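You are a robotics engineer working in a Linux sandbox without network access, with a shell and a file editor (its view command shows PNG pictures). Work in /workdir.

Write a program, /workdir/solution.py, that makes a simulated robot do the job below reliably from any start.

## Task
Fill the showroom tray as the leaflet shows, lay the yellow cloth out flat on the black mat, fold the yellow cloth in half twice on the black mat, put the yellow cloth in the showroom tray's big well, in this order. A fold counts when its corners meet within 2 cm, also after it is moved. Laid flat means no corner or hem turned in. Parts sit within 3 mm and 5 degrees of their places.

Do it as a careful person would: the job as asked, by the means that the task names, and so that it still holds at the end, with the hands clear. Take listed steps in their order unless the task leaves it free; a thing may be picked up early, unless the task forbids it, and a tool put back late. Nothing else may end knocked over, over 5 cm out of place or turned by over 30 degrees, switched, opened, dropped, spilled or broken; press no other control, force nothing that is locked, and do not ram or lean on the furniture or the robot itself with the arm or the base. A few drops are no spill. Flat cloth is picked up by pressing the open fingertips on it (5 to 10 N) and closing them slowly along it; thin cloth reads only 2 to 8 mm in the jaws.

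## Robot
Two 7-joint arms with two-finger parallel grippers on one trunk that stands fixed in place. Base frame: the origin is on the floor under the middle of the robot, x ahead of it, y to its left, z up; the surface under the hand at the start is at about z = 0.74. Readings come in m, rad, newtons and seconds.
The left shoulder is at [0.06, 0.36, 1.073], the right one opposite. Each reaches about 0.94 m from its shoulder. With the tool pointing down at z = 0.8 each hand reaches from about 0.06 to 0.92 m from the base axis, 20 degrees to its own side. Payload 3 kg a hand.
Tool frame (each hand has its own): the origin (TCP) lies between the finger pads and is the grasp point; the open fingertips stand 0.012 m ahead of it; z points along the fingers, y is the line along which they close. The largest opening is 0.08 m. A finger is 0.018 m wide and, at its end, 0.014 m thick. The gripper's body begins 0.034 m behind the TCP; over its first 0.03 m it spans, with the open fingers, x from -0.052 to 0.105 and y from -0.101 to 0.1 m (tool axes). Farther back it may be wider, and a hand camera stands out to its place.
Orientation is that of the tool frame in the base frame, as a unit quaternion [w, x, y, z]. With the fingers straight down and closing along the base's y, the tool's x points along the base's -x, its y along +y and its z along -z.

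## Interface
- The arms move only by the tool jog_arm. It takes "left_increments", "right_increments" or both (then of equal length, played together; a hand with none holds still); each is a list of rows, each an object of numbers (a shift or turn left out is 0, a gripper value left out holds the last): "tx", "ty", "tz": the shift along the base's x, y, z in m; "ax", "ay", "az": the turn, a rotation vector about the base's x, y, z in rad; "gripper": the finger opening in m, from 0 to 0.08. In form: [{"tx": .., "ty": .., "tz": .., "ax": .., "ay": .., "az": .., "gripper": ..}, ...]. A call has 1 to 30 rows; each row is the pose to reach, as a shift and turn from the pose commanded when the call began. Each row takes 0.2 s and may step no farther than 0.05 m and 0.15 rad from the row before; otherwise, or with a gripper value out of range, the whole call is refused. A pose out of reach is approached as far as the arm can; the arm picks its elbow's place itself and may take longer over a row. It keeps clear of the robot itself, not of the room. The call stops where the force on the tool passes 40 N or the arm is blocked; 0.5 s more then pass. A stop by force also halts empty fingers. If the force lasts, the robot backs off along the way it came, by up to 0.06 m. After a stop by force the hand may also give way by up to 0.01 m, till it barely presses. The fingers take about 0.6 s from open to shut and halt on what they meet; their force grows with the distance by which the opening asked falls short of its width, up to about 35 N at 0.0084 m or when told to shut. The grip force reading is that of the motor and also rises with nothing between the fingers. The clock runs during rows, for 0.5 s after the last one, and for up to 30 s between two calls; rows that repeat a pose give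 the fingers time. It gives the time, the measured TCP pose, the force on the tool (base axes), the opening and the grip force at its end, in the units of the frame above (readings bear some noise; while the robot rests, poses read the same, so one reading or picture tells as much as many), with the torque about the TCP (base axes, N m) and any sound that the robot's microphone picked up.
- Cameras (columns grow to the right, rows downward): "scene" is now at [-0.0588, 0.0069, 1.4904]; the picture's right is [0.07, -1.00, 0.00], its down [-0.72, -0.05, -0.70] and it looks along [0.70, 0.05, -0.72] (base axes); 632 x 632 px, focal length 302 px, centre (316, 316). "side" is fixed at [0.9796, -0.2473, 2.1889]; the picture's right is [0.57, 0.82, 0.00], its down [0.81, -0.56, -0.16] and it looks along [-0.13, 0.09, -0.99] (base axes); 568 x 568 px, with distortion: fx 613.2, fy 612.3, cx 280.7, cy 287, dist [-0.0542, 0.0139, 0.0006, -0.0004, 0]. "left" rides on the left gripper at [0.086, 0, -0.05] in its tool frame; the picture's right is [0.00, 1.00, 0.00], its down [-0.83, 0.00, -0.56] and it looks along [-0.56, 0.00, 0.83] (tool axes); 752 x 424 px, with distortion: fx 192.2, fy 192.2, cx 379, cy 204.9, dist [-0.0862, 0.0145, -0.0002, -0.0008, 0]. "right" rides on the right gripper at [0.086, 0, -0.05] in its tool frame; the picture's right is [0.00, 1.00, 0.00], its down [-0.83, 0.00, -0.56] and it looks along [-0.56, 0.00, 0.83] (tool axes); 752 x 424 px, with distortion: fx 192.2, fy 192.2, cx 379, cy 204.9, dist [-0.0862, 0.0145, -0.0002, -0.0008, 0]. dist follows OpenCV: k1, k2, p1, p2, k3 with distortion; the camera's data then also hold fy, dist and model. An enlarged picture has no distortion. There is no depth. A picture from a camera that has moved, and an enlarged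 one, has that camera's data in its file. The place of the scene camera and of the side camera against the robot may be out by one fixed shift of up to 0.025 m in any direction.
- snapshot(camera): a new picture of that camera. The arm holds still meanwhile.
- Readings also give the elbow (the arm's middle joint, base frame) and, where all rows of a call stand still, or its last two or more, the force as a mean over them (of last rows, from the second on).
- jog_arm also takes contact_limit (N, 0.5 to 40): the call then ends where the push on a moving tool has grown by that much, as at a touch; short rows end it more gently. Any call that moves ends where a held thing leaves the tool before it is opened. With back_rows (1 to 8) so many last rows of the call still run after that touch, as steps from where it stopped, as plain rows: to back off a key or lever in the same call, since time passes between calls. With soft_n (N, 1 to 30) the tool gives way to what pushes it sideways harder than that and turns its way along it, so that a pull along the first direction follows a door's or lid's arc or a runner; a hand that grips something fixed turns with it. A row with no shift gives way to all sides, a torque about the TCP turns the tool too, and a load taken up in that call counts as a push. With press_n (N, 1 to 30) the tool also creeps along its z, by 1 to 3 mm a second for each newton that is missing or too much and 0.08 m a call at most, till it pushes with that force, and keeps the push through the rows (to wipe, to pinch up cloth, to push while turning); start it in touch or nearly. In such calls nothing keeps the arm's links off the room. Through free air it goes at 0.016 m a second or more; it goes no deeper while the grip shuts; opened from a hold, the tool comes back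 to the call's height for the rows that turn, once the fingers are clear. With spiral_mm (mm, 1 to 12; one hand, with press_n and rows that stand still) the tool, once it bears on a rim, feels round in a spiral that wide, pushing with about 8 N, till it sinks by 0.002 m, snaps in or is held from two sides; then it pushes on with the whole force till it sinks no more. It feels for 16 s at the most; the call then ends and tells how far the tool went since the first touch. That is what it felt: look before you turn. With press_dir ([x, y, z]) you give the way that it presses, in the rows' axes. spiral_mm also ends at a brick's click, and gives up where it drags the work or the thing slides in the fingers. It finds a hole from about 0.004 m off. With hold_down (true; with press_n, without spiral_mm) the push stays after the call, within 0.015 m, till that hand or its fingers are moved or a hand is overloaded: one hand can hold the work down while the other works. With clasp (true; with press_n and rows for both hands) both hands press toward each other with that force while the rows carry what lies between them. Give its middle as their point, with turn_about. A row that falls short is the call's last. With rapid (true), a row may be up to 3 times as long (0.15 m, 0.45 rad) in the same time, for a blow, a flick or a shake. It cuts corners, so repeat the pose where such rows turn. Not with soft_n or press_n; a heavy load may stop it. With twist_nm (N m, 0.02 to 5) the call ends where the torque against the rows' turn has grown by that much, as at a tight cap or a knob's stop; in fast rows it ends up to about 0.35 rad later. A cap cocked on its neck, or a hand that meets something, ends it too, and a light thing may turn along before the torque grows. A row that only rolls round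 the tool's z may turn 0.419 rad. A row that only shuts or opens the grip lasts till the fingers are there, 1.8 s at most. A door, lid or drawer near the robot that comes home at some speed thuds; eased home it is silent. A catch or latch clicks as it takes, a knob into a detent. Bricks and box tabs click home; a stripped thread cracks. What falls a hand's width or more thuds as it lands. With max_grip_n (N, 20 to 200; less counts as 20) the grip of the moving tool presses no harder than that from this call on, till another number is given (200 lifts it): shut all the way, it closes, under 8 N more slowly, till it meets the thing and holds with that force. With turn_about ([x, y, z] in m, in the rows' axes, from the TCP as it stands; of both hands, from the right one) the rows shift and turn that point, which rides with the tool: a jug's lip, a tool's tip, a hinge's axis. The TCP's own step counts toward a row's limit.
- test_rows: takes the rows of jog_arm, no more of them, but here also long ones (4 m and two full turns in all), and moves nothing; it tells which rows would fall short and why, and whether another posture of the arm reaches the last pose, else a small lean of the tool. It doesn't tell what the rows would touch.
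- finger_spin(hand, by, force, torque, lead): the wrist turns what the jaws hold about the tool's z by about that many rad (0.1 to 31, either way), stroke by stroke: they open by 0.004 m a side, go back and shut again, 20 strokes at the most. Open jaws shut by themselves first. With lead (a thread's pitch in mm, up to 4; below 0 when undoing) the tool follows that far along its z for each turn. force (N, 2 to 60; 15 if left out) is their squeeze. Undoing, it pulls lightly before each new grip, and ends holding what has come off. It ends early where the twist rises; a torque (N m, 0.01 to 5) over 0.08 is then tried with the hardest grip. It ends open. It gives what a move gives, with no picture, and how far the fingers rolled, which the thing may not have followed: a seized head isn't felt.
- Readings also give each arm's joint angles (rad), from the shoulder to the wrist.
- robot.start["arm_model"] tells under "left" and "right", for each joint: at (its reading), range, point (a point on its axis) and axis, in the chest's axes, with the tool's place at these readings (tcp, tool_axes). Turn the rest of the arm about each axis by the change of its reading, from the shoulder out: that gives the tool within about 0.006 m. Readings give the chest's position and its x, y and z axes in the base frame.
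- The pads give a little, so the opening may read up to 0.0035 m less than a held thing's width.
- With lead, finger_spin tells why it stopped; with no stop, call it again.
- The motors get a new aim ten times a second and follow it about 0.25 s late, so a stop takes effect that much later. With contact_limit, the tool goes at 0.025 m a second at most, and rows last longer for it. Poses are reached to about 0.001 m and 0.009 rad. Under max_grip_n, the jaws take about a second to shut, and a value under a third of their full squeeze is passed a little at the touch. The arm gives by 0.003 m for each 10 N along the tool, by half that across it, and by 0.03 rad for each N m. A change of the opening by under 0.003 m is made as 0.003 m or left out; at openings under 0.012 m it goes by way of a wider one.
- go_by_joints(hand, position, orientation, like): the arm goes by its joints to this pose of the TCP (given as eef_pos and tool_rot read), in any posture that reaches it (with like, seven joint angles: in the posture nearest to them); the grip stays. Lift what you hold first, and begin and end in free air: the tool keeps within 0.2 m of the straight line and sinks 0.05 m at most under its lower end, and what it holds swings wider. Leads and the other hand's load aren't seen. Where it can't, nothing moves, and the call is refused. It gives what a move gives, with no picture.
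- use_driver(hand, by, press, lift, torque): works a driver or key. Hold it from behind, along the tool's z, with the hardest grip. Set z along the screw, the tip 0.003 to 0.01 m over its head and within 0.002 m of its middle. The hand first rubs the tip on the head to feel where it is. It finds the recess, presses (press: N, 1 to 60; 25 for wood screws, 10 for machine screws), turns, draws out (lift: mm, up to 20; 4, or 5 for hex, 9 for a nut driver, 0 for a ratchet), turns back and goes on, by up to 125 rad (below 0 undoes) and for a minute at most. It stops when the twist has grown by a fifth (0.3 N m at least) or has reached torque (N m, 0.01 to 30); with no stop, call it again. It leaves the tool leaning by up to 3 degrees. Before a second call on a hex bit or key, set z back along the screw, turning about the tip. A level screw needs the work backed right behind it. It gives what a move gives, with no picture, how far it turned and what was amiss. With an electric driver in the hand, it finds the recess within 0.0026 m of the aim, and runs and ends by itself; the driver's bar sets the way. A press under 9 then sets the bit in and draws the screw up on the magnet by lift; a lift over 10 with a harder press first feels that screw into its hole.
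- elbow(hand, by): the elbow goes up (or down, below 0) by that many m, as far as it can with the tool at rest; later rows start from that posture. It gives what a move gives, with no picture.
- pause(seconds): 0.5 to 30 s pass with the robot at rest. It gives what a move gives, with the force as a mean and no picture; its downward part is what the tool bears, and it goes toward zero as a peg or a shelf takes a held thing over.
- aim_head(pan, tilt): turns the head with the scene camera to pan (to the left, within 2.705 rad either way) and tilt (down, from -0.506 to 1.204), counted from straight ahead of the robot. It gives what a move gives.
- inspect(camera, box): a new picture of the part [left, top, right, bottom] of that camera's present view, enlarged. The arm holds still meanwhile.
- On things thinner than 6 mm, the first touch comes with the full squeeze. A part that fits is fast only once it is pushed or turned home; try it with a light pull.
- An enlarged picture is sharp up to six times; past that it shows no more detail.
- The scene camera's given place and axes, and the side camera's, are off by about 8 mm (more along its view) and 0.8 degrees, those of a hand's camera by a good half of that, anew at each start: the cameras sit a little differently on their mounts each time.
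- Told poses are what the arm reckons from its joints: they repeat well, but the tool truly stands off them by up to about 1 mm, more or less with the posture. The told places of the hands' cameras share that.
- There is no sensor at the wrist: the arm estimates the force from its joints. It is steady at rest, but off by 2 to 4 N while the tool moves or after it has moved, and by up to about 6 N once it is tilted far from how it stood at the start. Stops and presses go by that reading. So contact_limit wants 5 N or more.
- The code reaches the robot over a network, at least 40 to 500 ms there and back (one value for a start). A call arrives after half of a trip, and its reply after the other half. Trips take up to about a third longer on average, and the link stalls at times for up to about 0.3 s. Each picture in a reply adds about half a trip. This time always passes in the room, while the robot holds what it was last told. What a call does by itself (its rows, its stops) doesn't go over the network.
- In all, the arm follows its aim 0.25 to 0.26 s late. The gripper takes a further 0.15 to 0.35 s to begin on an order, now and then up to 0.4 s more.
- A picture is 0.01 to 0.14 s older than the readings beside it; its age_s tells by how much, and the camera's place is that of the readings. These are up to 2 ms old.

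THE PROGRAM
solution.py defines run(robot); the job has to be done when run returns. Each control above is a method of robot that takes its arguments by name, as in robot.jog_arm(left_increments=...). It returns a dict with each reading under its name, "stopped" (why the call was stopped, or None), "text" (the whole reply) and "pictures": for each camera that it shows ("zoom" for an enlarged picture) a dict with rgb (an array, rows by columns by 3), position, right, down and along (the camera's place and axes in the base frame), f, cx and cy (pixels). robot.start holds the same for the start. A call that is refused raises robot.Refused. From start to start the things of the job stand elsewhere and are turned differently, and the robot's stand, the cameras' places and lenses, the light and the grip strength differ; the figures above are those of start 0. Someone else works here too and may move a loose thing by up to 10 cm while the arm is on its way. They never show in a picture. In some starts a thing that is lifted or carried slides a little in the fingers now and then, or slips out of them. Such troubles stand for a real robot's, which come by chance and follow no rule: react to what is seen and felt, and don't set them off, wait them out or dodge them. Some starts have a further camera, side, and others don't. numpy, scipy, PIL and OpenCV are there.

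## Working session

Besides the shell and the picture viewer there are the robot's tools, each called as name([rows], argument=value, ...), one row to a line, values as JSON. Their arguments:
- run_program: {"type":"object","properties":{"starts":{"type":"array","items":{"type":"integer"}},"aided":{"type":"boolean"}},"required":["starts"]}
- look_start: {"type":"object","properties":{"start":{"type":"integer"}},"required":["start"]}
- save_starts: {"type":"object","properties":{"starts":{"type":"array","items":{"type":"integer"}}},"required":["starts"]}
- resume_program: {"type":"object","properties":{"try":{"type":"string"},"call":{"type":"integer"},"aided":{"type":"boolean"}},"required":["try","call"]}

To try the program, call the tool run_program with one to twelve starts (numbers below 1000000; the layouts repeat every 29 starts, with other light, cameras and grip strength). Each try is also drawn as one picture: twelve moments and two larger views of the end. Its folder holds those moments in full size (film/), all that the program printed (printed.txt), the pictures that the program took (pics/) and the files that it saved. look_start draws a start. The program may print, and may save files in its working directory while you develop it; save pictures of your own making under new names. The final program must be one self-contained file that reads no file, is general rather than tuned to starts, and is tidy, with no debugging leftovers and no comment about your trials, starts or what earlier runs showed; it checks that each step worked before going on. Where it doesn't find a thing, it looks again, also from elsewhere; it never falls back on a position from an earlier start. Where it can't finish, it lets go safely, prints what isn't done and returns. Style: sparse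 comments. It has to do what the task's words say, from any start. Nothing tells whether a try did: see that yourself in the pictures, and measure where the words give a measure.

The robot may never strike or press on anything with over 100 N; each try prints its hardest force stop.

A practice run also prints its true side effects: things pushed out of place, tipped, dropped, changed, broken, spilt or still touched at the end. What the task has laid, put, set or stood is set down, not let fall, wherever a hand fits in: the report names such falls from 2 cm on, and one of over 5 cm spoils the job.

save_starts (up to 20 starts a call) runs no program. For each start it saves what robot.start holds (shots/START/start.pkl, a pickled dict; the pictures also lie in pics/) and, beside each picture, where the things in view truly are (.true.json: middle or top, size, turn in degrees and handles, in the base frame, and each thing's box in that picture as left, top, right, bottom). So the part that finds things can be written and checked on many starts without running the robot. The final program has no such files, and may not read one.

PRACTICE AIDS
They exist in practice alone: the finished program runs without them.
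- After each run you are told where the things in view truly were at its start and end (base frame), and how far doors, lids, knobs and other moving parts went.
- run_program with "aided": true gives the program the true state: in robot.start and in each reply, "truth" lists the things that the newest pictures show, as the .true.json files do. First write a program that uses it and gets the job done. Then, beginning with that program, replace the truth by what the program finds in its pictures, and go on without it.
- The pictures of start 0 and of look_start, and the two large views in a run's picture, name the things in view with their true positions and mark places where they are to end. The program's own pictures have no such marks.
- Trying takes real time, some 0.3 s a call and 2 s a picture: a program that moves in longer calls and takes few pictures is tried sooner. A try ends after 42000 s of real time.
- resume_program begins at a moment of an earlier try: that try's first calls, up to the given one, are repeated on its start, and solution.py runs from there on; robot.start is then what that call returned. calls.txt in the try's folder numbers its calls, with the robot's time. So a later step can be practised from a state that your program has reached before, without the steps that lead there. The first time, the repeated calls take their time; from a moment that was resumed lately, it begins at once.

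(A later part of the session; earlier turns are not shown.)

```bash
cd /workdir && cat src/d_tray.py
```

```text
# ---------------------------------------------------------------- filling the tray

PITCHES = np.array([0, 0.2, 0.35, 0.5, 0.65, 0.8])
IN_HAND = np.array([0.003, 0.0003, 0.003, 0.005, 0.01, 0.005])
PIVOTED = np.array([0.008, 0.0003, 0.008, 0.005, 0.2, 0.005])


def turns_of(kind):
    return np.arange(24) * math.pi / 12 if kind.round else np.arange(4) * math.pi / 2


def span(kind, turn):
    """Width between the jaws when the hand is turned by this against the thing."""
    core = kind.half[:2] - kind.radius
    return 0.019 if kind is BOTTLE else round(2 * (kind.radius + core @ np.abs(along(turn))[::-1]), 4)


def hold_poses(arm, kind, pos, yaw):
    """Hand poses for an upright thing, by turn and pitch; low things are held clear of the pockets' rims."""
    turn, pitch = np.meshgrid(turns_of(kind), PITCHES, indexing='ij')
    if kind.tall:
        ahead, rise = 0 * pitch, kind.half[2] - (0.012 if kind is PACK else 0.007) + 0 * pitch
    else:
        ahead = 0.006 * pitch * np.cos(pitch) - TIP * np.sin(pitch)
        rise = kind.rim + 0.0008 - kind.half[2] + 0.009 * np.sin(pitch) + TIP * np.cos(pitch)
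    yaw = yaw + turn
    return arm.unwrap(np.stack([pos[0] + ahead * np.cos(yaw), pos[1] + ahead * np.sin(yaw), pos[2] + rise,
                                yaw, pitch, 0 * yaw], -1))


def mismatch(part, goal):
    """Distance and turn of a part against its place."""
    period = {PACK: math.pi, WATCH: 2 * math.pi}.get(part.kind, 1e-9)
    return norm(part.pos - goal.pos), abs(wrap(part.yaw - goal.yaw, period))


def next_feeler(tries):
    """Where the pocket most likely is, given these (offset, height) misses; close to it a part sinks into the chamfer."""
    if not tries:
        return np.zeros(2)
    spots = 0.001 * lattice(np.arange(-5, 5.1, 0.5), np.arange(-4, 4.1, 0.5))
    offsets, heights = map(np.array, zip(*tries))
    off = np.abs(spots[:, None] - offsets).max(-1)
    rims = heights + np.clip(0.0024 - off, 0, 0.0018)
    rims -= rims.sum(1, keepdims=True) / (len(tries) + 1)
    cost = ((spots / [0.002, 0.0016]) ** 2).sum(1) + np.minimum((rims / 0.0006) ** 2, 5).sum(1) + 8 * (off < 0.0009).sum(1)
    return spots[np.argmin(cost)]


def failures(failed, arm, poses):
    """How often this arm has already failed at about these poses."""
    return sum(np.linalg.norm((poses - pose) * [1, 1, 1, 0.03, 0.03, 0], axis=-1) < 0.012
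               for other, pose in failed if other is arm)


class Holds:
    """The ways in which a hand may hold a part at one place: their merits, and the loose parts in their way."""

    def __init__(self, room, arm, part, place, skew, margin, failed):
        self.arm, self.part, self.place, self.skew = arm, part, place, skew
        self.poses = poses = hold_poses(arm, part.kind, place.pos, place.yaw + skew)
        self.openings = np.array([span(part.kind, turn + skew) + margin for turn in turns_of(part.kind)])
        gaps = {}
        for opening in set(self.openings):
            rows = self.openings == opening
            for owner, gap in room.gaps(arm, poses[rows], opening, [p for p in room.parts if p is not part]).items():
                gaps.setdefault(owner, np.zeros(poses.shape[:2]))[rows] = gap.reshape(-1, len(PITCHES))
        slack = np.minimum(arm.slack(poses), arm.slack(raised(poses, 0.09)))
        slack[np.linalg.norm(poses[..., :2] - room.berth(room.rig.other(arm))[:2], axis=-1) < 0.26] = -1
        blocked = np.array([gap <= 0.002 for gap in gaps.values()])
        loose = np.array([owner is not None and not owner.placed for owner in gaps])
        nearest = np.where(blocked, 0.008, list(gaps.values())).min(0, initial=0.008)
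        merit = nearest + 0.3 * np.minimum(slack, 0.03) - 0.006 * PITCHES
        merit -= 0.4 * failures(failed, arm, poses) + 1.5 * (arm.bend(poses) < 0.1)
        self.merit = np.where((slack > 0.004) & ~blocked[~loose].any(0), merit, -np.inf)
        self.owners, self.blocked = [owner for owner, free in zip(gaps, loose) if free], np.moveaxis(blocked[loose], 0, -1)

    def ways(self, put=None):
        """The best hold for each set of blockers, best first; with put, holds that serve at both places."""
        merit, blocked = self.merit[:, None], self.blocked[:, None]
        if put:
            index = np.arange(len(merit))
            alike = (index[:, None] - index) % {PACK: 2, WATCH: 4}.get(self.part.kind, 1) == 0
            swing = np.abs(self.poses[:, None, :, 3] - put.poses[..., 3])
            merit = np.where(alike[..., None], merit + put.merit - 0.001 * swing, -np.inf)
            blocked = blocked | put.blocked
        merit, ways = merit - blocked.sum(-1), {}
        for i, j, p in zip(*np.unravel_index(np.argsort(-merit, axis=None)[:np.isfinite(merit).sum()], merit.shape)):
            crowd = tuple(itertools.compress(self.owners, blocked[i, j, p]))
            if crowd not in ways:
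                hands = [(self.arm, holds.poses[k, p], holds.openings[k]) for holds, k in ((self, i), (put, j)) if holds]
                width = span(self.part.kind, turns_of(self.part.kind)[i])
                ways[crowd] = Move(merit[i, j, p], crowd, hands, self.arm, self.part, width, self.skew, put and put.place)
            if not crowd:
                break
        return list(ways.values())

    def free(self, put=None):
        return next((move for move in self.ways(put) if not move.crowd), None)


Move = collections.namedtuple('Move', 'merit crowd hands arm part width skew goal')


class Filler:
    def __init__(self, room):
        self.room, self.rig = room, room.rig
        tray = room.tray

        def place(kind, colour, xy):
            return Thing(kind, colour, tray.world(at(xy, kind.half[2])), tray.yaw - math.pi / 2)

        self.steps = [[place(CHARGER, 'blue', ring) for ring in RINGS[:4]],
                      [place(WATCH, colour, POCKETS[colour]) for colour in ORDER],
                      [place(PACK, colour, SLOTS[colour]) for colour in ORDER],
                      [place(BOTTLE, 'sky', RINGS[4])]]
        self.yard = cv2.convexHull(np.array([part.pos[:2] for part in room.parts], np.float32))
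        self.failed, self.vacated, self.checked = [], [], None

    # -- planning

    def final(self, place):
        return any(place in step for step in self.steps)

    def holds(self, arm, part, place=None, skew=0):
        return Holds(self.room, arm, part, place or part, skew, 0.006 if self.final(place) else 0.011, self.failed)

    def grips(self, part):
        """The holds of both hands; askew to the part's sides only where no square one reaches it."""
        for size in (0, 0.2, 0.4, 0.6) * (not part.fallen):
            found = [self.holds(arm, part, skew=skew) for arm in self.rig.arms[::-1] for skew in {size, -size}]
            found = [holds for holds in found if np.isfinite(holds.merit).any()]
            if found or part.kind.round:
                return found
        return []

    def spots(self, part):
        """Free places, the best first: the big well for tall parts, else roomy ones on the table."""
        room, height = self.room, part.kind.half[2]
        low, high = self.yard.min((0, 1)), self.yard.max((0, 1))
        spots = [at(xy, room.table + height) for xy in
                 itertools.product(np.arange(low[0], high[0], 0.02), np.arange(low[1], high[1], 0.02))
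                 if cv2.pointPolygonTest(self.yard, tuple(map(float, xy)), True) > 0.01 and room.off_mat(xy) > 0.005]
        spots += list(room.tray.world(lattice((-0.055, 0), (-0.055, 0, 0.055), [height])))
        others = [other for other in room.parts if other is not part]

        def merit(spot):
            far = [(norm((other.pos - spot)[:2]), other) for other in others]
            if min(d for d, _ in far) < 0.048 or norm((spot - part.pos)[:2]) < 0.005:
                return -1
            clash = [d for d, other in far if not other.placed and other.kind.tall != part.kind.tall]
            return min(clash + [0.14]) + 0.3 * min(0.08, *(d for d, _ in far)) - 0.03 * norm(spot - part.pos) + \
                0.2 * (part.kind.tall and self.in_well(spot))

        def visits(spot):
            return sum(name == str(part) and norm((pos - spot)[:2]) < 0.03 for name, pos in self.vacated)

        return sorted((spot for spot in spots if merit(spot) > 0), key=lambda spot: visits(spot) - merit(spot))

    def in_well(self, pos):
        return np.abs((pos - self.room.tray.pos) @ self.room.tray.rot)[:2].max() < 0.085

    def aside(self, part, put=None, spared=()):
        """A move to a free spot, clear of the spared hand poses, from which the right hand gets the part (to put)."""
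        right = self.rig.right
        yaws = [0.0] if part.kind.round else np.arange(0, math.pi * (1 + (part.kind is WATCH)), math.pi / 6)
        for take in self.grips(part):
            moves, tried = [], set()
            for rank, spot in enumerate(self.spots(part) if take.free() else []):
                for place in (Thing(part.kind, part.colour, spot, yaw) for yaw in yaws):
                    if any(self.room.gaps(hand, pose, opening, [place])[place][0] < 0.006
                           for hand, pose, opening in spared):
                        continue
                    move = take.free(self.holds(take.arm, part, place, take.skew))
                    then = move and next(iter(self.holds(right, part, place).ways(put)), None)
                    if then and not (put and then.crowd):
                        moves.append(move._replace(merit=move.merit + max(then.merit, -0.01) - 0.0002 * rank))
                        tried.add(rank)
                if len(tried) >= (1 if self.in_well(spot) else 5):
                    break
            if moves:
                return max(moves, key=lambda move: move.merit)
        return None

    def clear(self, move, spared=(), depth=0):
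        """A move that takes away one of the parts that block this one."""
        spared = [*spared, *move.hands]
        found = next(filter(None, (self.aside(blocker, spared=spared) for blocker in move.crowd)), None)
        if found or depth > 1:
            return found
        ways = [way for blocker in move.crowd for take in self.grips(blocker) for way in take.ways()
                if way.crowd and move.part not in way.crowd]
        ways = sorted(ways, key=lambda way: -way.merit)[:3]
        return next(filter(None, (self.clear(way, spared, depth + 1) for way in ways)), None)

    def crosswise(self, part):
        """Hand poses and widths for a fallen part, with the jaws across it and first near its top."""
        kind, top = part.kind, part.rot[:, 2]
        sides = [(unit(np.cross(UP, top)), span(kind, 0))] if kind.round else \
            [(part.rot[:, k], 2 * kind.half[k]) for k in np.argsort(np.abs(part.rot[2, :2])) if abs(part.rot[2, k]) < 0.75]
        for end, (side, width), rise, pitch, sign in itertools.product(
                (1, 0, -1), sides, (0, 0.006, 0.011), (0, -0.25, -0.35, 0.3, 0.55), (1, -1)):
            ahead = unit(np.cross(UP, sign * side))
            rot = np.c_[ahead, sign * side, np.cross(ahead, sign * side)]
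            grip = part.pos + end * top * (kind.half[2] - 0.01) - rise * rot[:, 2]
            grip[2] = max(grip[2], self.room.floor(grip[:2]) + 0.017)
            yield np.r_[grip, tool_angles(rot @ rot_vec([0, pitch, 0]), 0)], width

    def righting(self, move, tips, spots):
        """The move, ended at a free spot where the part stands (tip 0) or lies with its top toward the shoulder."""
        room, part, (arm, start, opening) = self.room, move.part, move.hands[0]
        rot, others = tool_rot(start[3:]), [other for other in room.parts if other is not part]
        ahead, _, down = part.rot[:, 2] @ rot
        for tip, spot, turn in itertools.product(tips, spots, (0, 0.5, -0.3, 0.75, 1.0, 2.0, 3.0)):
            pitch = wrap(math.atan2(ahead, -down) + tip)
            if not -0.4 < pitch < (0.8 if tip else 1.4) or pitch > 0.8 and not 0 < turn <= 1 or \
                    tip and (turn > 1 or self.in_well(spot) or any(norm(other.pos - spot) < 0.075 for other in others)):
                continue
            angles = arm.azimuth(spot) + arm.side * turn + math.pi * (tip < 0), pitch, 0
            swing = tool_rot(angles) @ rot.T
            goal = Thing(part.kind, part.colour, spot).rest(swing @ part.rot, room.floor(spot[:2]))
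            end = arm.unwrap(np.r_[goal.pos + swing @ (start[:3] - part.pos), angles])
            if arm.slack(end) > 0.03 and not failures(self.failed, arm, end) and room.gap(arm, end, opening, others)[0] > 0.003:
                ended = move._replace(hands=[move.hands[0], (arm, end, opening)], goal=goal)
                if self.carriage(ended, start):
                    return ended
        return None

    def raising(self, part):
        """A move that stands a fallen part up; else one that lays it handier, or clears the way to it."""
        room, moves = self.room, []
        others, spots = [other for other in room.parts if other is not part], self.spots(part)
        for (pose, width), arm in itertools.product(self.crosswise(part), self.rig.arms[::-1]):
            start, opening = arm.unwrap(pose), width + 0.011 + 0.02 * abs(pose[5])
            if min(arm.slack([start, raised(start, 0.09)])) > 0.004 and failures(self.failed, arm, start) < 2:
                gaps = room.gaps(arm, start, opening, others)
                crowd = tuple(other for other in others if gaps[other][0] < 0.002)
                moves += [Move(0, crowd, [(arm, start, opening)], arm, part, width, 0, None)] * bool(gaps[None][0] > 0.001)
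        lowest, highest = (0.01, 1) if part.kind.tall else (0.008, 0.0125)
        high = [move for move in moves if lowest < (move.hands[0][1][:3] - part.pos) @ part.rot[:, 2] < highest]
        tries = [(move, [0]) for move in high] + [(move, [-QUARTER, QUARTER]) for move in moves if part.kind.tall]
        found = next(filter(None, (self.righting(move, tips, spots) for move, tips in tries if not move.crowd)), None)
        blocked = {move.crowd: move for move in moves[::-1] if move.crowd}
        return found or next(filter(None, (self.clear(blocked[crowd]) for crowd in sorted(blocked, key=len))), None)

    def plan(self, goals):
        right, options = self.rig.right, []
        for part in self.room.parts:
            goal = next((goal for goal in goals if (goal.kind, goal.colour) == (part.kind, part.colour)), None)
            if goal and not part.placed and not part.fallen and (part.button_known or part.kind is not WATCH):
                put = self.holds(right, part, goal)
                options += [(way.merit, way, None) for way in self.holds(right, part).ways(put)]
                options += [(way.merit - 1.1 - 0.3 * (way.arm is not right), way, put) for take in self.grips(part)
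                            for way in take.ways()]
                options += [(way.merit - 3, way, None) for way in put.ways() if way.crowd]
        for _, way, put in sorted(options, key=lambda option: -option[0])[:25]:
< truncated 67 characters >.part, put) if put else way
            if move:
                return move
        moves = (self.aside(part) for part in self.room.parts
                 if part.kind.tall and not part.placed and not self.in_well(part.pos))
        return next((move for move in moves if move and self.in_well(move.goal.pos)), None)

    # -- looking

    def close_view(self, arm, part):
        return arm.camera.zoom(part.world(cube([0, 0, 0], part.kind.half + 0.012)))

    def read_button(self, watch):
        """Turn the watch head's frame so that its button is on the +x side."""
        room, arm = self.room, self.rig.right
        room.park(self.rig.left)
        sights = sorted(((side, swing) for side in (0, math.pi) for swing in (0, 0.5, -0.5)),
                        key=lambda s: abs(s[1]) + 0.5 * math.cos(watch.yaw + sum(s) - arm.azimuth(watch.pos)))
        for side, swing in sights:
            eye = watch.pos + at(0.15 * along(watch.yaw + side + swing), 0.17)
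            line = np.linspace(watch.pos, eye, 40)[:20]
            if any(box_gap((line - part.pos) @ part.rot, -part.kind.half, part.kind.half).min() < 0.01
                   for part in room.parts if part.kind.tall):
                continue
            if not room.aim(arm, watch.pos, [eye]):
                continue
            view, seen = self.close_view(arm, watch), copy.copy(watch)
            others = [part for part in room.parts if part is not watch]
            fit([seen], [view], others, reaches=(0.005, 0.003, 0.002, 0.001, 0.001))
            if seen.support < 0.4:
                return False
            side = button_side(view, seen, others)
            if side:
                watch.rot, watch.button_known = seen.rot @ rot_z(math.pi * (side < 0)), True
                return True
        return True

    def strays(self, arm):
        """The loose parts that the hand's camera should show, but that are no longer where they were."""
        room, view, gone = self.room, arm.camera.snap(), []
        for part in room.parts:
            others = [other for other in room.parts if other is not part]
            pixels = view.project(part.world(part.kind.skin))
            if part.placed or norm(part.pos - view.eye) > 0.3 or not view.sees(pixels, 5).all() or \
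                    sample(hidden_mask(view, part, others), pixels).mean() > 0.25:
                continue
            for close in (False, True):
                seen = copy.copy(part)
                fit([seen], [self.close_view(arm, part) if close else view], others, reaches=(0.004, 0.002, 0.001))
                if seen.support > 0.2 and norm(seen.pos - part.pos) < 0.006:
                    break
            else:
                gone.append(part)
        return gone

    def refind(self, parts):
        room = self.room
        room.parts = [part for part in room.parts if part not in parts]
        room.locate([(part.kind, part.colour) for part in parts], [part.pos[:2] for part in parts])
        for old, new in itertools.product(parts, room.parts):
            if old.placed and str(old) == str(new) and not new.fallen and norm(new.pos - old.placed.pos) < 0.003:
                new.rot, new.sunk, new.placed = old.rot, old.sunk, old.placed

    # -- moving

    def carriage(self, move, start):
        """The lowest free way for the part, held at this pose, to its goal."""
        room, part, load = self.room, move.part, copy.copy(move.part)
        rot = tool_rot(start[3:])
        load.pos, load.rot = (part.pos - start[:3] - 0.007 * part.kind.tall * UP) @ rot, rot.T @ part.rot
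        _, end, opening = move.hands[1]
        heights = room.table + end[2] - room.floor(move.goal.pos[:2]) + np.array([0.02, 0.028, 0.037, 0.044, 0.055, 0.075, 0.1])
        others = [other for other in room.parts if other is not part]
        return room.route(move.arm, start, end, heights[heights > start[2] + 0.003], opening, others, load)

    def take(self, move):
        """Grip the part; tell the way to its goal if that worked."""
        room, arm, part = self.room, move.arm, move.part
        _, pose, opening = move.hands[0]
        way = self.carriage(move, pose)
        if not way or not room.travel(arm, level(pose, room.table + 0.105), opening):
            note('no way', bool(way))
            self.failed += [(arm, pose), (arm, move.hands[1][1])][:2 - bool(way)]
            return None
        gone = [] if self.checked is part else self.strays(arm)
        before, others = copy.copy(part), [other for other in room.parts if other is not part]
        fit([part], [self.close_view(arm, part)], others, reaches=(0.006, 0.004, 0.002, 0.001, 0.001))
        self.checked = part if gone else None
        if part.support < 0.35 or gone:
            note('gone', *gone, part.support)
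            self.refind(set(gone) | ({part} if part.support < 0.35 else set()))
            return None
        turn = part.rot @ before.rot.T
        if norm(part.pos - before.pos) > 0.003 or abs(heading(turn[:, 0])) > 0.1:
            note('moved', part.pos - before.pos)
            return None
        pose = np.r_[part.pos + turn @ (pose[:3] - before.pos), pose[3] + heading(turn[:, 0]), pose[4:]]
        if arm.go(level(pose, arm.pos[2] - 0.004), pose, speed=0.05, contact_limit=8):
            arm.grip(0.0, rows=1, max_grip_n=25)
            if move.width - 0.005 < arm.width < opening - 0.008:
                return [level(pose, way[0][2]), *way[1:]]
            note('bad grip', arm.width)
        self.let_go(arm, opening)
        self.failed.append((arm, pose))
        self.refind([part])
        return None

    def drag(self, part):
        """Draw a lying part that no hold reaches into the open, under the fingertips; tell whether a hand got to it."""
        room, others = self.room, [other for other in self.room.parts if other is not part]
        shift = 0.04 * unit((room.tray.pos[:2] if self.in_well(part.pos) else self.yard.mean((0, 1))) - part.pos[:2])
        top = at(part.pos, 2 * part.pos[2] - part.lowest + 0.005)
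        for arm in self.rig.arms[::-1]:
            angles = lattice(arm.azimuth(top) + SIXTHS, (0, 0.3, 0.6, 0.75), [0])
            poses = arm.unwrap(np.c_[top - TIP * tool_rot(angles)[..., 2], angles])
            spare = np.min([np.minimum(arm.slack(some), room.gap(arm, some, 0.003, others))
                            for some in (poses, moved(poses, shift), raised(poses, 0.09))], axis=0)
            pose = poses[np.argmax(np.minimum(spare, 0.01) - 0.005 * angles[:, 1])]
            room.park(self.rig.other(arm))
            if spare.max() > 0.003 and room.travel(arm, raised(pose, 0.09), 0.003):
                note('drag', part, pose, shift)
                if arm.go(pose, speed=0.05, contact_limit=8):
                    arm.go(*[pose] * 8, moved(pose, shift), speed=0.02, press_n=7, press_dir=[0, 0, -1])
                self.let_go(arm, 0.003)
                self.refind([part])
                return True
        return False

    def let_go(self, arm, opening):
        arm.grip(opening, rows=3)
        for _ in range(3):
            if arm.go(raised(arm.pose, 0.02), level(arm.pose, max(self.room.table + 0.115, arm.pos[2] + 0.03)), speed=0.12):
                break

    def look_in_hand(self, arm, part):
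        """See how the held part has slid or swung between the fingers."""
        view, seen = self.close_view(arm, part), copy.copy(part)
        fit([seen], [view], play=IN_HAND, frame=arm.rot, reaches=(0.008, 0.006, 0.004, 0.002, 0.001, 0.001))
        if part.kind.tall and seen.support < 0.55:
            guesses = []
            for swing, slide in itertools.product((0, 0.3, -0.3, 0.6, -0.6, 0.9, -0.9, 1.2, -1.2), (0.011, 0)):
                guess, turn = copy.copy(part), rot_vec(swing * arm.rot[:, 1])
                guess.pos, guess.rot = arm.pos + turn @ (part.pos - arm.pos) + slide * arm.rot[:, 2], turn @ part.rot
                guesses.append(guess)
            swung = best_fit(guesses, [view], (), PIVOTED, arm.rot)
            if swung.support > seen.support + 0.1:
                seen, part.rot = swung, swung.rot
        note('in hand', part, seen, arm)
        slide, sight = (seen.pos - part.pos) * (seen.support > 0.35), (part.pos - view.eye) / norm((part.pos - view.eye)[:2])
        # One view tells little about how far off a small part is.
        slide -= sight * np.clip(slide[:2] @ sight[:2], -0.002, 0.002) * (not part.kind.tall)
        part.pos = part.pos + slide * ramp(np.array([norm(slide[:2])] * 2 + [abs(slide[2])]), 0.0012, 0.0025)

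    def lower(self, arm, part, goal):
        """Bring the held part down into its place; tell whether it went in, feeling about if it meets a rim."""
        pose, before, tries = arm.pose, arm.pos, []
        foot = part.pos + (goal.rot[:, 2] - part.rot[:, 2]) * part.kind.half[2] * self.final(goal)
        offset = (foot - arm.pos) @ arm.rot * [1, 0, 1]
        while len(tries) < 12:
            feeler = next_feeler(tries)
            pose[:3] = goal.pos - tool_rot(pose[3:]) @ offset + rot_z(pose[3]) @ at(feeler, 0)
            above = raised(pose, part.kind.rim + 0.003)
            if tries:
                arm.go(level(arm.pose, max(arm.pos[2] + 0.002, above[2])), speed=0.03)
            if arm.go(level(pose, max(arm.pos[2] - 0.003, above[2])), above, speed=0.05, contact_limit=8):
                arm.go(pose, speed=0.012, contact_limit=6)
            note('lowered', part, arm.pos - pose[:3], feeler * 1000)
            height = arm.pos[2] - pose[2]
            if arm.lost or height < 0.55 * part.kind.rim or not self.final(goal):
                return True
            tries.append((feeler + ((arm.pos - pose[:3]) @ rot_z(pose[3]))[:2], height - part.kind.rim))
            if len(tries) > 1 and min(excess for _, excess in tries) > 0.005:
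                break
        part.pos = part.pos + arm.pos - before
        return False

    def carry(self, arm, part, way):
        """Take the held part along this way; tell whether it got there."""
        width, offset, turn = arm.width, (part.pos - arm.pos) @ arm.rot, arm.rot.T @ part.rot
        arrived = arm.go(way[0], speed=0.05) and arm.go(*way[1:], speed=0.06 if part.kind.tall else 0.11)
        part.pos, part.rot, part.sunk = arm.pos + arm.rot @ offset, arm.rot @ turn, 0.0
        if not arrived and not arm.lost and arm.width > width - 0.005:
            arm.go(raised(arm.pose, self.room.table + part.kind.half[2] - part.pos[2]), speed=0.03, contact_limit=7)
        return arrived and arm.width > width - 0.005

    def follow_tray(self, measured=None):
        riders = [part for part in self.room.parts if part is not measured and self.room.off_tray(part.pos[:2]) < 0]
        self.room.follow_tray(riders + [goal for step in self.steps for goal in step])

    def make(self, move):
        room, arm, part, goal = self.room, move.arm, move.part, move.goal
        way = self.take(move)
        if not way:
            return
        origin, opening, place = copy.copy(part), max(arm.width + 0.008, move.hands[1][2]), goal
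        part.placed = False
        self.vacated.append((str(part), origin.pos))
        for _ in range(4):
            if not self.carry(arm, part, way):
                note('carry failed', part, arm.width, self.rig.last['stopped'])
                self.failed += [(arm, move.hands[1][1])] * (not arm.lost)
                self.let_go(arm, move.hands[0][2])
                self.refind([part])
                return
            self.look_in_hand(arm, part)
            held = move._replace(hands=[(arm, arm.pose, opening)])
            rescue = part.rot[:, 2] @ place.rot[:, 2] < 0.99 and self.righting(held, [0, -QUARTER, QUARTER], self.spots(part))
            if rescue:
                note('move', rescue)
                place, way = rescue.goal, self.carriage(rescue, arm.pose)
                continue
            if self.lower(arm, part, place):
                break
            place, way = origin, way[::-1]
        self.let_go(arm, opening)
        part.pos, part.rot = place.pos.copy(), place.rot @ rot_z(move.skew / 2)
        part.sunk = (room.tray.pos[2] + part.kind.rim + 0.001) * self.final(place)
        fit([part], [self.close_view(arm, part)], room.parts, reaches=(0.006, 0.005, 0.003, 0.002, 0.001, 0.001))
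        note('set down', part, place, mismatch(part, place))
        play = 0.0027 + 0.0018 * part.kind.tall
        if self.final(goal) and (place is not goal or mismatch(part, goal)[0] > 0.8 * play):
            self.follow_tray(part)
        off, turned = mismatch(part, goal)
        if part.support < 0.3:
            self.refind([part])
        elif self.final(goal) and off < play and turned < 0.075:
            part.placed = goal

    def unseated(self):
        """The placed parts that a look from above no longer shows in their places."""
        room, gone = self.room, []
        self.follow_tray()
        views = [view for spot in ((0.17, -0.04), (0, -0.12))
                 for view in room.look_down(self.rig.right, room.tray.world(at(spot, 0))[:2], 0.14, 0.26 * UP)]
        for part in room.parts:
            seen = copy.copy(part)
            fit([seen], views, [other for other in room.parts if other is not part], reaches=(0.004, 0.002, 0.001))
            note('check', seen, part.placed)
            if seen.support < 0.15 or mismatch(seen, part.placed)[0] > 0.004 + 0.002 * part.kind.tall:
                gone.append(part)
        return gone

    def next_move(self, goals):
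        due = [part for part in self.room.parts if part.kind is goals[0].kind and not part.placed]
        watches = [part for part in due if part.kind is WATCH and not part.fallen]
        move = next(filter(None, (self.raising(part) for part in self.room.parts if part.fallen)), None)
        if not move and not any(watch.button_known for watch in watches):
            lost = [watch for watch in watches if not self.read_button(watch)]
            if lost:
                return self.refind(lost)
        move = move or self.plan(goals) or next(filter(None, map(self.aside, watches)), None)
        if not move and not any(self.drag(part) for part in due if part.fallen or not part.kind.tall):
            raise Trouble(f'no way to get at the {goals[0]}')
        return move

    def fill(self):
        for _ in range(60):
            filled = [part.placed for part in self.room.parts]
            goals = next(filter(None, ([goal for goal in step if goal not in filled] for step in self.steps)), None)
            if not goals:
                gone = self.unseated()
                if gone:
                    self.refind(gone)
                if all(part.placed for part in self.room.parts):
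                    return
                continue
            move = self.next_move(goals)
            if move:
                self.room.park(self.rig.other(move.arm))
                note('move', move)
                self.make(move)
        raise Trouble('the tray is not filled')
```

```bash
cd /workdir && cat src/b_see.py
```

```text
# ---------------------------------------------------------------- colours

# hue, hue tolerance, and the saturations over which a pixel comes to count
COLOURS = {'red': (0, 11, 0.2, 0.5), 'orange': (25, 12, 0.2, 0.55), 'yellow': (51, 15, 0.14, 0.42),
           'green': (130, 35, 0.14, 0.42), 'purple': (272, 24, 0.18, 0.45),
           'blue': (216, 33, 0.03, 0.14), 'sky': (203, 33, 0.03, 0.14)}


def ramp(v, low, high):
    return np.clip((v - low) / (high - low), 0, 1)


def balance(view):
    """Take the camera's colour cast from the bright, nearly grey parts of a wide picture."""
    rgb = cv2.blur(view.rgb, (5, 5))[::3, ::3].reshape(-1, 3) + 0.5
    even = rgb / np.median(rgb / rgb.mean(1, keepdims=True), axis=0)
    grey = rgb[(np.ptp(even, axis=1) < 0.22 * even.max(1)) & (rgb.max(1) < 250)]
    grey = grey[grey.sum(1) >= np.percentile(grey.sum(1), 60)]
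    view.camera.gain = 1 / np.median(grey / grey.mean(1, keepdims=True), axis=0)


def tint(view, colour):
    """How plainly each pixel shows that colour, from 0 to 1."""
    if 'hsv' not in view.tints:
        rgb, gain = cv2.GaussianBlur(view.rgb / np.float32(255), (0, 0), 0.6), view.camera.gain.astype(np.float32)
        white = np.where(rgb > 0.95, rgb * gain, np.inf).min(-1, keepdims=True)
        view.tints['hsv'] = cv2.split(cv2.cvtColor(np.minimum(rgb * gain, white), cv2.COLOR_RGB2HSV))
    if colour not in view.tints:
        h, s, v = view.tints['hsv']
        if colour == 'dark':
            plain = -0.6 * np.log(v + 0.03)
        else:
            hue, spread, low, high = COLOURS[colour]
            near = ramp(np.abs(wrap(h - hue, 360)), 1.3 * spread, 0.7 * spread)
            pale = colour in ('blue', 'sky')
            plain = ramp(near * s * v, low, high) if pale else near * ramp(s, low, high) * ramp(v, 0.07, 0.16)
        view.tints[colour] = plain.astype(np.float32)
    return view.tints[colour]


def sample(image, pixels):
    pixels = np.asarray(pixels, np.float32)
    flat = pixels.reshape(-1, pixels.shape[-2], 2)
    values = cv2.remap(image, flat[..., 0], flat[..., 1], cv2.INTER_LINEAR, borderMode=cv2.BORDER_REPLICATE)
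    return values.reshape(pixels.shape[:-1] + image.shape[2:])


# ---------------------------------------------------------------- shapes

def outline(hx, hy, radius):
    turns = np.linspace(0, math.pi / 2, 9 if radius else 1)
    return np.array([np.array([hx - radius, hy - radius]) * sign + radius * along(t + k * math.pi / 2)
                     for k, sign in enumerate(((1, 1), (-1, 1), (-1, -1), (1, -1))) for t in turns])


def solid(hx, hy, radius, levels, centre=(0, 0)):
    """Corner points of a convex solid, from its outline and (height, inset) pairs."""
    return np.array([at(p + centre, z) for z, inset in levels
                     for p in outline(hx - inset, hy - inset, max(radius - inset, 0))])


def rim_distance(xy, half, radius):
    """Signed distance from a rounded rectangle about the origin."""
    q = np.abs(xy) - (np.asarray(half)[:2] - radius)
    return np.linalg.norm(np.maximum(q, 0), axis=-1) + np.minimum(q.max(-1), 0) - radius


def skin(half, radius):
    """Points over the surface of an upright prism."""
    loop = outline(half[0], half[1], radius)
    loop = np.r_[loop, loop[:1]]
    run = np.r_[0, np.cumsum(np.linalg.norm(np.diff(loop, axis=0), axis=1))]
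    steps = np.r_[np.arange(0, run[-1], 0.005), run[:-1] if not radius else []]
    rim = np.stack([np.interp(steps, run, loop[:, k]) for k in range(2)], -1)
    levels = np.linspace(-half[2], half[2], 2 + int(half[2] / 0.008))
    return np.array([at(p, z) for z in levels for p in rim] + [at(p, half[2]) for p in np.r_[rim[::3] / 2, [[0, 0]]]])


class Kind:
    """Its edges are outlines of coloured areas: (corner points, colour, side of the colour, what covers them)."""

    def __init__(self, name, half, radius, bodies, edges):
        self.name, self.half, self.radius = name, np.array(half), radius
        self.bodies, self.edges = bodies, edges
        self.round, self.tall = radius == half[0], half[2] > 0.01
        self.rim = min(0.8 * half[2], 0.014)
        self.skin = skin(half, radius)


def disc(radius, levels):
    return solid(radius, radius, radius, levels)


PACK_BODY = solid(0.019, 0.011, 0.0018, [(-0.032, 0.001), (-0.031, 0), (0.031, 0), (0.032, 0.001)])
WATCH_BODY = solid(0.0159, 0.0189, 0.0075, [(-0.0055, 0.0005), (-0.005, 0), (0.004, 0), (0.0055, 0.001)])
WATCH_FACE = solid(0.0139, 0.0169, 0.0055, [(0.0055, 0)])
CHARGER_BODY = disc(0.0168, [(-0.0065, 0.0005), (-0.006, 0), (0.006, 0), (0.0065, 0.0005)])
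CHARGER_DOT = disc(0.0044, [(0.0065, 0)])
BOTTLE_FOOT = disc(0.0139, [(-0.04, 0.001), (-0.039, 0), (-0.026, 0)])
BOTTLE_LABEL = disc(0.0142, [(-0.026, 0), (0.003, 0)])
BOTTLE_SHOULDER = disc(0.0139, [(0.003, 0), (0.012, 0), (0.015, 0.002), (0.018, 0.006)])
BOTTLE_CAP = disc(0.0095, [(0.018, 0), (0.038, 0), (0.04, 0.002)])

PACK = Kind('strap pack', (0.019, 0.011, 0.032), 0, [PACK_BODY], [(PACK_BODY, None, 1, [])])
WATCH = Kind('watch head', (0.016, 0.019, 0.0055), 0.0075, [WATCH_BODY],
             [(WATCH_BODY, None, 1, []), (WATCH_FACE, None, -1, [])])
CHARGER = Kind('charger', (0.017, 0.017, 0.0065), 0.017, [CHARGER_BODY],
               [(CHARGER_BODY, None, 1, []), (CHARGER_DOT, None, -1, [])])
BOTTLE = Kind('bottle', (0.014, 0.014, 0.04), 0.014, [np.r_[BOTTLE_FOOT, BOTTLE_SHOULDER], BOTTLE_CAP],
              [(BOTTLE_FOOT, None, 1, [BOTTLE_LABEL, BOTTLE_SHOULDER]), (BOTTLE_SHOULDER, None, 1, [BOTTLE_CAP])])

SIXTHS, QUARTER = np.arange(12) * math.pi / 6, math.pi / 2
# how a tall part may rest: its tip, its yaws, and where along it the colour is seen
POSTURES = {PACK: [(tip, SIXTHS[:6], 0) for tip in ((0, 0, 0), (QUARTER, 0, 0), (0, QUARTER, 0))],
            BOTTLE: [((0, 0, 0), [0], 0)] + [((QUARTER, 0, 0), SIXTHS, z) for z in (-0.012, 0.004, -0.026)]}
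LEANS = {PACK: [(tip, SIXTHS, 0) for tip in ((0.7, 0, 0), (0, 0.7, 0))], BOTTLE: [((0.8, 0, 0), SIXTHS, -0.012)],
         WATCH: [(tip, SIXTHS, 0) for tip in ((0.5, 0, 0), (0, 0.5, 0))], CHARGER: [((0.5, 0, 0), SIXTHS, 0)]}

# The tray's frame has its origin on the floor of the big well, with the rings ahead.
ORDER = ('red', 'orange', 'purple', 'green')
POCKETS = {colour: np.array([0.132, -0.133 + 0.062 * k]) for k, colour in enumerate(ORDER)}
SLOTS = {colour: np.array([0.068 - 0.044 * k, -0.1355]) for k, colour in enumerate(ORDER)}
RINGS = [np.array([0.21, 0.06 - 0.05 * k]) for k in range(5)]
TRAY_FLOOR, PLATE_MIDDLE, PLATE_HALF = 0.008, np.array([0.0815, -0.04]), (0.1685, 0.128)
FLOORS = {colour: (solid(0.015, 0.012, 0, [(0, 0)], POCKETS[colour]), colour, 1, []) for colour in ORDER}
SLOT_WALLS = [solid(*half, 0, [(0, 0), (0.014, 0)], side * np.array(middle)) for side in (-1, 1)
              for half, middle in (((0.0015, 0.023), (0.0135, 0)), ((0.015, 0.0015), (0, 0.0215)))]
LABELS = {colour: (solid(0.0092, 0.016, 0, [(0, 0)], slot), colour, 1, SLOT_WALLS + at(slot, 0))
          for colour, slot in SLOTS.items()}
PLATE = (solid(*PLATE_HALF, 0, [(-TRAY_FLOOR, 0), (0, 0)], PLATE_MIDDLE), 'dark', 1,
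         [solid(0.092, 0.094, 0, [(-TRAY_FLOOR, 0), (0.022, 0)])])
MAT = Kind('mat', (0.18, 0.18, 0), 0, [], [(solid(0.18, 0.18, 0, [(0, 0)]), 'dark', 1, [])])


def tray_kind(edges):
    return Kind('tray', (*PLATE_HALF, 0), 0, [], list(edges))


class Thing:
    def __init__(self, kind, colour, pos, yaw=0.0):
        self.kind, self.colour = kind, colour
        self.pos, self.rot = np.array(pos, float), rot_z(yaw)
        self.support = self.sunk = 0.0
        self.placed = self.button_known = False

    def __str__(self):
        return f'{self.colour} {self.kind.name}' if self.colour in ORDER else self.kind.name

    @property
    def yaw(self):
        return heading(self.rot[:, 0])

    @property
    def fallen(self):
        return self.rot[2, 2] < 0.98

    @property
    def lowest(self):
        return self.world(self.kind.bodies[0])[:, 2].min()

    def rest(self, rot, floor):
        """Turn the thing and put it on a floor of this height."""
        self.rot = rot
        self.pos[2] += floor - self.lowest
        return self

    def world(self, points):
        return self.pos + np.asarray(points) @ self.rot.T


def finger(opening, side):
    inner = opening / 2
    return np.array([[x * half, side * (inner + y), z] for x in (-1, 1) for z, half, near, far in
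                     ((TIP, 0.009, 0, 0.014), (-0.008, 0.0105, 0, 0.018), (-0.034, 0.0105, 0.004, 0.028))
                     for y in (near, far)])


PALM = cube([-0.009, 0, -0.08], [0.043, 0.101, 0.046])
LENS = cube([0.068, 0, -0.06], [0.037, 0.028, 0.026])


def paint(mask, view, points, grow=0):
    hull = cv2.convexHull(np.clip(view.project(points), -4000, 4000).round().astype(np.int32))
    cv2.fillConvexPoly(mask, hull, 1)
    if grow:
        cv2.polylines(mask, [hull], True, 1, 2 * grow)


def hand_mask(view):
    """The pixels that the grippers hide."""
    if 'hands' not in view.tints:
        mask = np.zeros(view.rgb.shape[:2], np.uint8)
        for name, (pos, rot, width) in view.hands.items():
            if name == view.camera.name:
                pieces = [cube([-0.012, 0, -0.058], [0.04, 0.101, 0.026])]
            else:
                pieces = [PALM, LENS, cube([0, 0, -0.22], [0.07, 0.07, 0.12])]
            for piece in pieces + [finger(width, 1), finger(width, -1)]:
                points = pos + piece @ rot.T
                depth = (points - view.eye) @ view.pose()[1][:, 2]
                if depth.min() > 0:
                    paint(mask, view, points, math.ceil(0.0008 * view.focal[0] / max(depth.mean(), 0.06)))
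        view.tints['hands'] = mask
    return view.tints['hands']


def hidden_mask(view, thing, others):
    mask = hand_mask(view).copy()
    far = norm((thing.pos - view.eye)[:2])
    for other in others:
        if other is not thing and (norm((other.pos - view.eye)[:2]) < far or other.pos[2] > thing.pos[2] + 0.015):
            for body in other.kind.bodies:
                paint(mask, view, other.world(body), 2)
    return mask


# ---------------------------------------------------------------- fitting shapes to pictures

def find_edges(view, thing, others, reach):
    """Points on the thing's outlines, their normals, and how many pixels off the picture shows them."""
    hidden, found = hidden_mask(view, thing, others), []
    for corners, colour, sense, covers in thing.kind.edges:
        mask = hidden.copy()
        for cover in covers:
            paint(mask, view, thing.world(cover), 1)
        points = thing.world(corners)
        depth = (points.mean(0) - view.eye) @ view.pose()[1][:, 2]
        pixels = view.project(points)
        if depth < 0.03 or not view.sees(pixels).any():
            continue
        scale = view.focal[0] / depth
        hull = cv2.convexHull(pixels.astype(np.float32), returnPoints=False)[:, 0]
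        loop = np.r_[hull, hull[0]]
        sides = np.diff(pixels[loop], axis=0)
        run = np.r_[0, np.cumsum(np.linalg.norm(sides, axis=1))]
        steps = np.arange(0.5, run[-1], max(2.0, 0.002 * scale))
        side = np.searchsorted(run, steps) - 1
        points = np.stack([np.interp(steps, run, points[loop, k]) for k in range(3)], -1)
        normals = np.c_[sides[side, 1], -sides[side, 0]] / np.diff(run)[side, None]
        pixels = view.project(points)
        spots = np.clip(pixels.round().astype(int), 0, view.size - 1)
        open_ = view.sees(pixels, 3) & (mask[spots[:, 1], spots[:, 0]] == 0) & (points[:, 2] > thing.sunk)
        if not open_.any():
            continue
        points, normals, pixels = points[open_], normals[open_], pixels[open_]
        span, flank = math.ceil(max(reach * scale, 2.5)), int(np.clip(0.0007 * scale, 2, 5))
        offsets = np.arange(-span - flank, span + flank + 1)
        lines = sample(tint(view, colour or thing.colour), pixels[:, None] + offsets[:, None] * normals[:, None])
        weights = np.r_[np.linspace(0.6, 1, flank), 0, -np.linspace(1, 0.6, flank)]
        drop = sense * ndimage.correlate1d(lines, weights / weights[:flank].sum(), axis=1)[:, flank:-flank]
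        best = np.argmax(drop * (1 - 0.4 * np.linspace(-1, 1, 2 * span + 1) ** 2), axis=1)
        inner, rows = np.clip(best, 1, 2 * span - 1), np.arange(len(best))
        a, b, c = drop[rows, inner - 1], drop[rows, inner], drop[rows, inner + 1]
        miss = inner - span + np.clip(0.5 * (a - c) / np.minimum(a - 2 * b + c, -1e-6), -1, 1)
        found.append((points, normals, miss, ramp(b, 0.12, 0.35) * (best == inner), np.full(len(miss), scale)))
    return [np.concatenate(column) for column in zip(*found)]


ON_TABLE = np.array([0.02, 0.02, 3e-5, 1e-4, 1e-4, 0.3])
UPRIGHT = np.array([0.02, 0.02, 0.01, 1e-4, 1e-4, 0.3])
LOOSE = np.array([0.02, 0.02, 0.015, 0.3, 0.3, 0.3])
FIXED = np.full(6, 1e-4)


def fit(things, views, others=(), play=ON_TABLE, frame=np.eye(3), cameras=(), reaches=(0.005, 0.003, 0.002, 0.001)):
    """Move the things, and the mounts of these cameras, till their outlines match the pictures."""
    spreads = [play * [1, 1, 1, 1, 1, 1e-3 if t.kind.round and not t.fallen else 1] for t in things]
    spreads += [[0.005] * 3 + [0.01] * 3 if camera.arm else [0.015] * 3 + [0.02] * 3 for camera in cameras]
    spread = np.concatenate(spreads)
    state = np.r_[np.zeros(6 * len(things)), *(camera.mount for camera in cameras)]
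    for reach in reaches:
        normal, pull = np.diag(spread ** -2.0), -state / spread ** 2
        for k, thing in enumerate(things):
            seen = agreed = 0.0
            for view in views:
                edges = find_edges(view, thing, others, reach)
                if not edges:
                    continue
                points, normals, miss, weight, scale = edges
                here = view.project(points)
                slope = np.stack([((view.project(points + 1e-4 * axis) - here) * normals).sum(1) / 1e-4
                                  for axis in np.eye(3)], -1)
                rows = np.zeros((len(miss), len(state)))
                rows[:, 6 * k:6 * k + 6] = np.c_[slope @ frame, np.cross(points - thing.pos, slope) @ frame]
                if view.camera in cameras:
                    j, (eye, axes) = len(things) + cameras.index(view.camera), view.pose()
                    rows[:, 6 * j:6 * j + 6] = -np.c_[slope @ axes, np.cross(points - eye, slope) @ axes]
                sigma = 0.7 + 0.0003 * scale
                seen += len(miss)
                agreed += (weight * (np.abs(miss) < 1.5 * sigma)).sum()
                weight = weight / (1 + (miss / np.maximum(0.6 * reach * scale, sigma)) ** 2) / sigma ** 2
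                weight *= min(1, 16 / len(miss))
                normal += rows.T @ (rows * weight[:, None])
                pull += rows.T @ (miss * weight)
            thing.support = agreed / (seen + 15)
        step = np.linalg.solve(normal, pull)
        state += step
        for thing, change in zip(things, step.reshape(-1, 6)):
            thing.pos = thing.pos + frame @ change[:3]
            thing.rot = rot_vec(frame @ change[3:]) @ thing.rot
        for camera, mount in zip(cameras, state.reshape(-1, 6)[len(things):]):
            camera.mount = mount.copy()
            for view in views:
                view.tints.pop('hands', None)


def find_tray(view, table, kind):
    """The tray, from the row of four coloured pockets."""
    spots = {}
    for colour in ORDER:
        stats, centres = cv2.connectedComponentsWithStats((tint(view, colour) > 0.5).astype(np.uint8))[2:]
        centres = centres[1:][stats[1:, cv2.CC_STAT_AREA] >= 12]
        if not len(centres):
            return None
        spots[colour] = view.on_plane(centres, table + TRAY_FLOOR)[:, :2]
    trays = []
    for red, green in itertools.product(spots['red'], spots['green']):
        between = [np.linalg.norm(spots[ORDER[k]] - (red + (green - red) * k / 3), axis=1).min() for k in (1, 2)]
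        if abs(norm(green - red) - 0.186) < 0.02 and max(between) < 0.008:
            yaw = heading(green - red) - math.pi / 2
            origin = at((red + green) / 2, table + TRAY_FLOOR) - rot_z(yaw) @ at((POCKETS['red'] + POCKETS['green']) / 2, 0)
            trays.append(Thing(kind, None, origin, yaw))
            fit(trays[-1:], [view], play=UPRIGHT, reaches=(0.008, 0.005, 0.003, 0.002, 0.001))
    return max((tray for tray in trays if tray.support > 0.5), key=lambda tray: tray.support, default=None)


def mesh(low, high, cell):
    return np.stack(np.meshgrid(*(np.arange(a, b, cell) for a, b in zip(low, high)), indexing='ij'), -1)


def find_mat(views, tray, table):
    """The dark square beside the tray."""
    cell = 0.005
    grid = mesh(tray.pos[:2] + [-0.3, 0.1], tray.pos[:2] + [0.5, 1.0], cell)
    plan = sample(tint(views[0], 'dark'), views[0].project(np.dstack([grid, np.full(grid.shape[:2], table)])))
    gap = rim_distance(np.stack(np.mgrid[-42:43, -42:43], -1) * cell @ tray.rot[:2, :2], MAT.half, 0)
    inside, around = (gap < 0) & (gap > -0.025), (gap > 0) & (gap < 0.025)
    score = cv2.filter2D(plan, -1, inside / inside.sum() - around / around.sum())
    mat = Thing(MAT, None, at(grid[np.unravel_index(np.argmax(score), score.shape)], table + 0.002), tray.yaw)
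    fit([mat], views, reaches=(0.015, 0.01, 0.006, 0.004, 0.003))
    return mat if mat.support > 0.4 else None


def postures(choices, middle):
    rots = [(rot_z(yaw) @ rot_vec(tip), z) for tip, turns, z in choices for yaw in turns]
    return [(middle - z * rot[:2, 2], rot) for rot, z in rots]


def best_fit(guesses, views, others, play=ON_TABLE, frame=np.eye(3)):
    for thing in guesses:
        reaches = (0.014, 0.009, 0.005, 0.003, 0.002, 0.001)[2 * (not thing.kind.tall and play is not LOOSE):]
        fit([thing], views, others, play, frame, reaches=reaches)
        if thing.support > 0.72:
            break
    return max(guesses, key=lambda thing: thing.support)


def find_parts(kind, colour, views, floor, box, others=(), count=1):
    """The best supported upright things of that kind and colour within the box (low and high corner)."""
    cell = 0.0015
    grid = mesh(box[0] - 0.03, box[1] + 0.03, cell)
    heights = {PACK: (0.006, 0.03, 0.058), BOTTLE: (0.006, 0.05)}.get(kind, (2 * kind.half[2] - 0.001,))
    total, seen = np.zeros(grid.shape[:2]), np.zeros(grid.shape[:2])
    for view, height in itertools.product(views, heights):
        pixels = view.project(np.dstack([grid, floor(grid) + height]))
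        shown = view.sees(pixels) & (sample(hand_mask(view), pixels) == 0)
        total += sample(tint(view, colour), pixels) * shown
        seen += shown
    plan = (total / np.maximum(seen, len(heights))).astype(np.float32)
    offsets = (np.stack(np.mgrid[-22:23, -22:23], -1) * cell)
    yaws = [0.0] if kind.round else np.arange(0, math.pi, math.pi / 18)
    scores = []
    for yaw in yaws:
        gap = rim_distance(offsets @ rot_z(yaw)[:2, :2], kind.half, kind.radius)
        inside = (gap < 0) & (gap > (-0.003 if kind is WATCH else -1))
        around = (gap > 0.002) & (gap < 0.007) | (gap < -0.005) & ~inside
        scores.append(cv2.filter2D(plan, -1, inside / inside.sum() - (0.5 if kind.tall else 1) * around / around.sum()))
    score = np.max(scores, axis=0)
    score[(grid < box[0]).any(-1) | (grid > box[1]).any(-1)] = 0
    for other in others:
        score[np.linalg.norm(grid - other.pos[:2], axis=-1) < 0.02] = 0
    found = []
    for _ in range(count + 2):
        peak = np.unravel_index(np.argmax(score), score.shape)
        if score[peak] < 0.08:
            break
        near = np.linalg.norm(grid - grid[peak], axis=-1)
        guesses = [(grid[peak], rot_z(yaws[np.argmax([s[peak] for s in scores])]))]
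        spot = near < (0.06 if kind.tall else 0.03)
        middle = np.average(grid, axis=(0, 1), weights=plan ** 2 * spot)
        guesses += postures(POSTURES.get(kind, []), middle)
        thing = best_fit([Thing(kind, colour, at(xy, 0)).rest(rot, floor(xy)) for xy, rot in guesses], views, others)
        thing.rest(thing.rot, floor(thing.pos[:2]))
        if thing.support < 0.55 + 0.1 * kind.tall and (plan * spot).sum() * cell ** 2 > 0.0001 + 0.0004 * kind.tall:
            guesses = [(thing.pos, thing.rot)] + guesses + postures(LEANS[kind], middle)
            leaning = best_fit([Thing(kind, colour, at(xy, 0)).rest(rot, floor(xy[:2]) + 0.01) for xy, rot in guesses],
                               views, others, LOOSE)
            if leaning.support > thing.support + 0.12 and leaning.lowest > floor(leaning.pos[:2]) - 0.012:
                thing = leaning
        score[near < 0.02] = 0
        if thing.support > 0.4 and all(norm(thing.pos - t.pos) > 0.02 for t in found):
            found.append(thing)
        if sum(t.support > 0.65 for t in found) >= count:
            break
    return sorted(found, key=lambda t: -t.support)[:count]


def label_up(views, pack):
    """Turn a fallen pack's frame so that its z points to the end with the white strip."""
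    strip, vote = lattice((-0.004, 0.004), [0.011], np.linspace(0.014, 0.024, 6)), 0.0
    for view, face in itertools.product(views, (-1, 1)):
        pixels = view.project(pack.world([strip * [1, face, end] for end in (1, -1)]))
        facing = face * unit(view.eye - pack.pos) @ pack.rot[:, 1]
        if facing > 0.15 and view.sees(pixels).all() and not sample(hand_mask(view), pixels).any():
            vote += facing * np.diff(sample(tint(view, pack.colour), pixels).mean(1))[0]
    if vote + 0.01 * pack.rot[2, 2] < 0:
        pack.rot = pack.rot @ rot_vec([math.pi, 0, 0])


def calibrate(camera, views, parts, floor):
    """Find a camera's mount error from parts whose places are known."""
    packs = [part for part in parts if part.kind is PACK]
    shifts = [pack.pos - seen.pos for pack in packs for seen in
              find_parts(PACK, pack.colour, views[:1], floor, (pack.pos[:2] - 0.06, pack.pos[:2] + 0.06))]
    if shifts:
        camera.mount[:3] += np.median(shifts, axis=0) @ views[0].told_rot
    copies = [copy.copy(part) for part in parts]
    for used in (views[:1], views):
        fit(copies, used, copies, play=FIXED, cameras=[camera], reaches=(0.01, 0.007, 0.005, 0.003, 0.002, 0.001))
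    return np.percentile([part.support for part in copies], 75) > 0.5


def button_side(view, watch, others):
    """+1 if the watch head's button is on its +x side, -1 if opposite, 0 if this view doesn't tell."""
    side = 1 if (view.eye - watch.pos) @ watch.rot[:, 0] > 0 else -1
    spot = np.array([[0, y, z] for y in (-0.001, 0, 0.001) for z in (-0.0012, -0.0004, 0.0004)])
    pixels = view.project(watch.world([(spot + [0.016, y, 0]) * [side, side, 1] for y in (0.007, -0.007, -0.001)]))
    if not view.sees(pixels, 2).all() or sample(hidden_mask(view, watch, others), pixels).any():
        return 0
    button, *plain = sample(tint(view, watch.colour), pixels).mean(1)
    if min(plain) < 0.4:
        return 0
    return side if button < 0.5 * min(plain) else -side if button > 0.8 * min(plain) else 0


def find_leaflet(views, tray, table):
    """A point on the leaning leaflet behind the tray and its normal, from where two views agree."""
    greys = [cv2.GaussianBlur(view.rgb.mean(-1).astype(np.float32), (0, 0), 0.008 * view.focal[0]) for view in views]
    across, up = np.meshgrid(np.linspace(-0.1, 0.16, 50), np.linspace(0.02, 0.2, 30))

    def plane(p):
        return at(tray.world([p[0], 0, 0]), table), rot_z(tray.yaw + p[1]) @ rot_vec([0, p[2], 0])

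    def discord(p):
        foot, axes = plane(p)
        pixels = [view.project(foot + across[..., None] * axes[:, 1] + up[..., None] * axes[:, 2]) for view in views]
        shown = np.all([view.sees(px) & (sample(hand_mask(view), px) == 0) for view, px in zip(views, pixels)], axis=0)
        if shown.sum() < 400:
            return 0.0
        return -np.corrcoef([sample(grey, px)[shown] for grey, px in zip(greys, pixels)])[0, 1]

    guess = min(itertools.product(np.arange(0.26, 0.42, 0.01), np.arange(-0.24, 0.25, 0.06), (0.35, 0.5)), key=discord)
    best = optimize.minimize(discord, guess, method='Nelder-Mead')
    foot, axes = plane(best.x)
    return (foot, -axes[:, 0]) if best.fun < -0.8 else None
```

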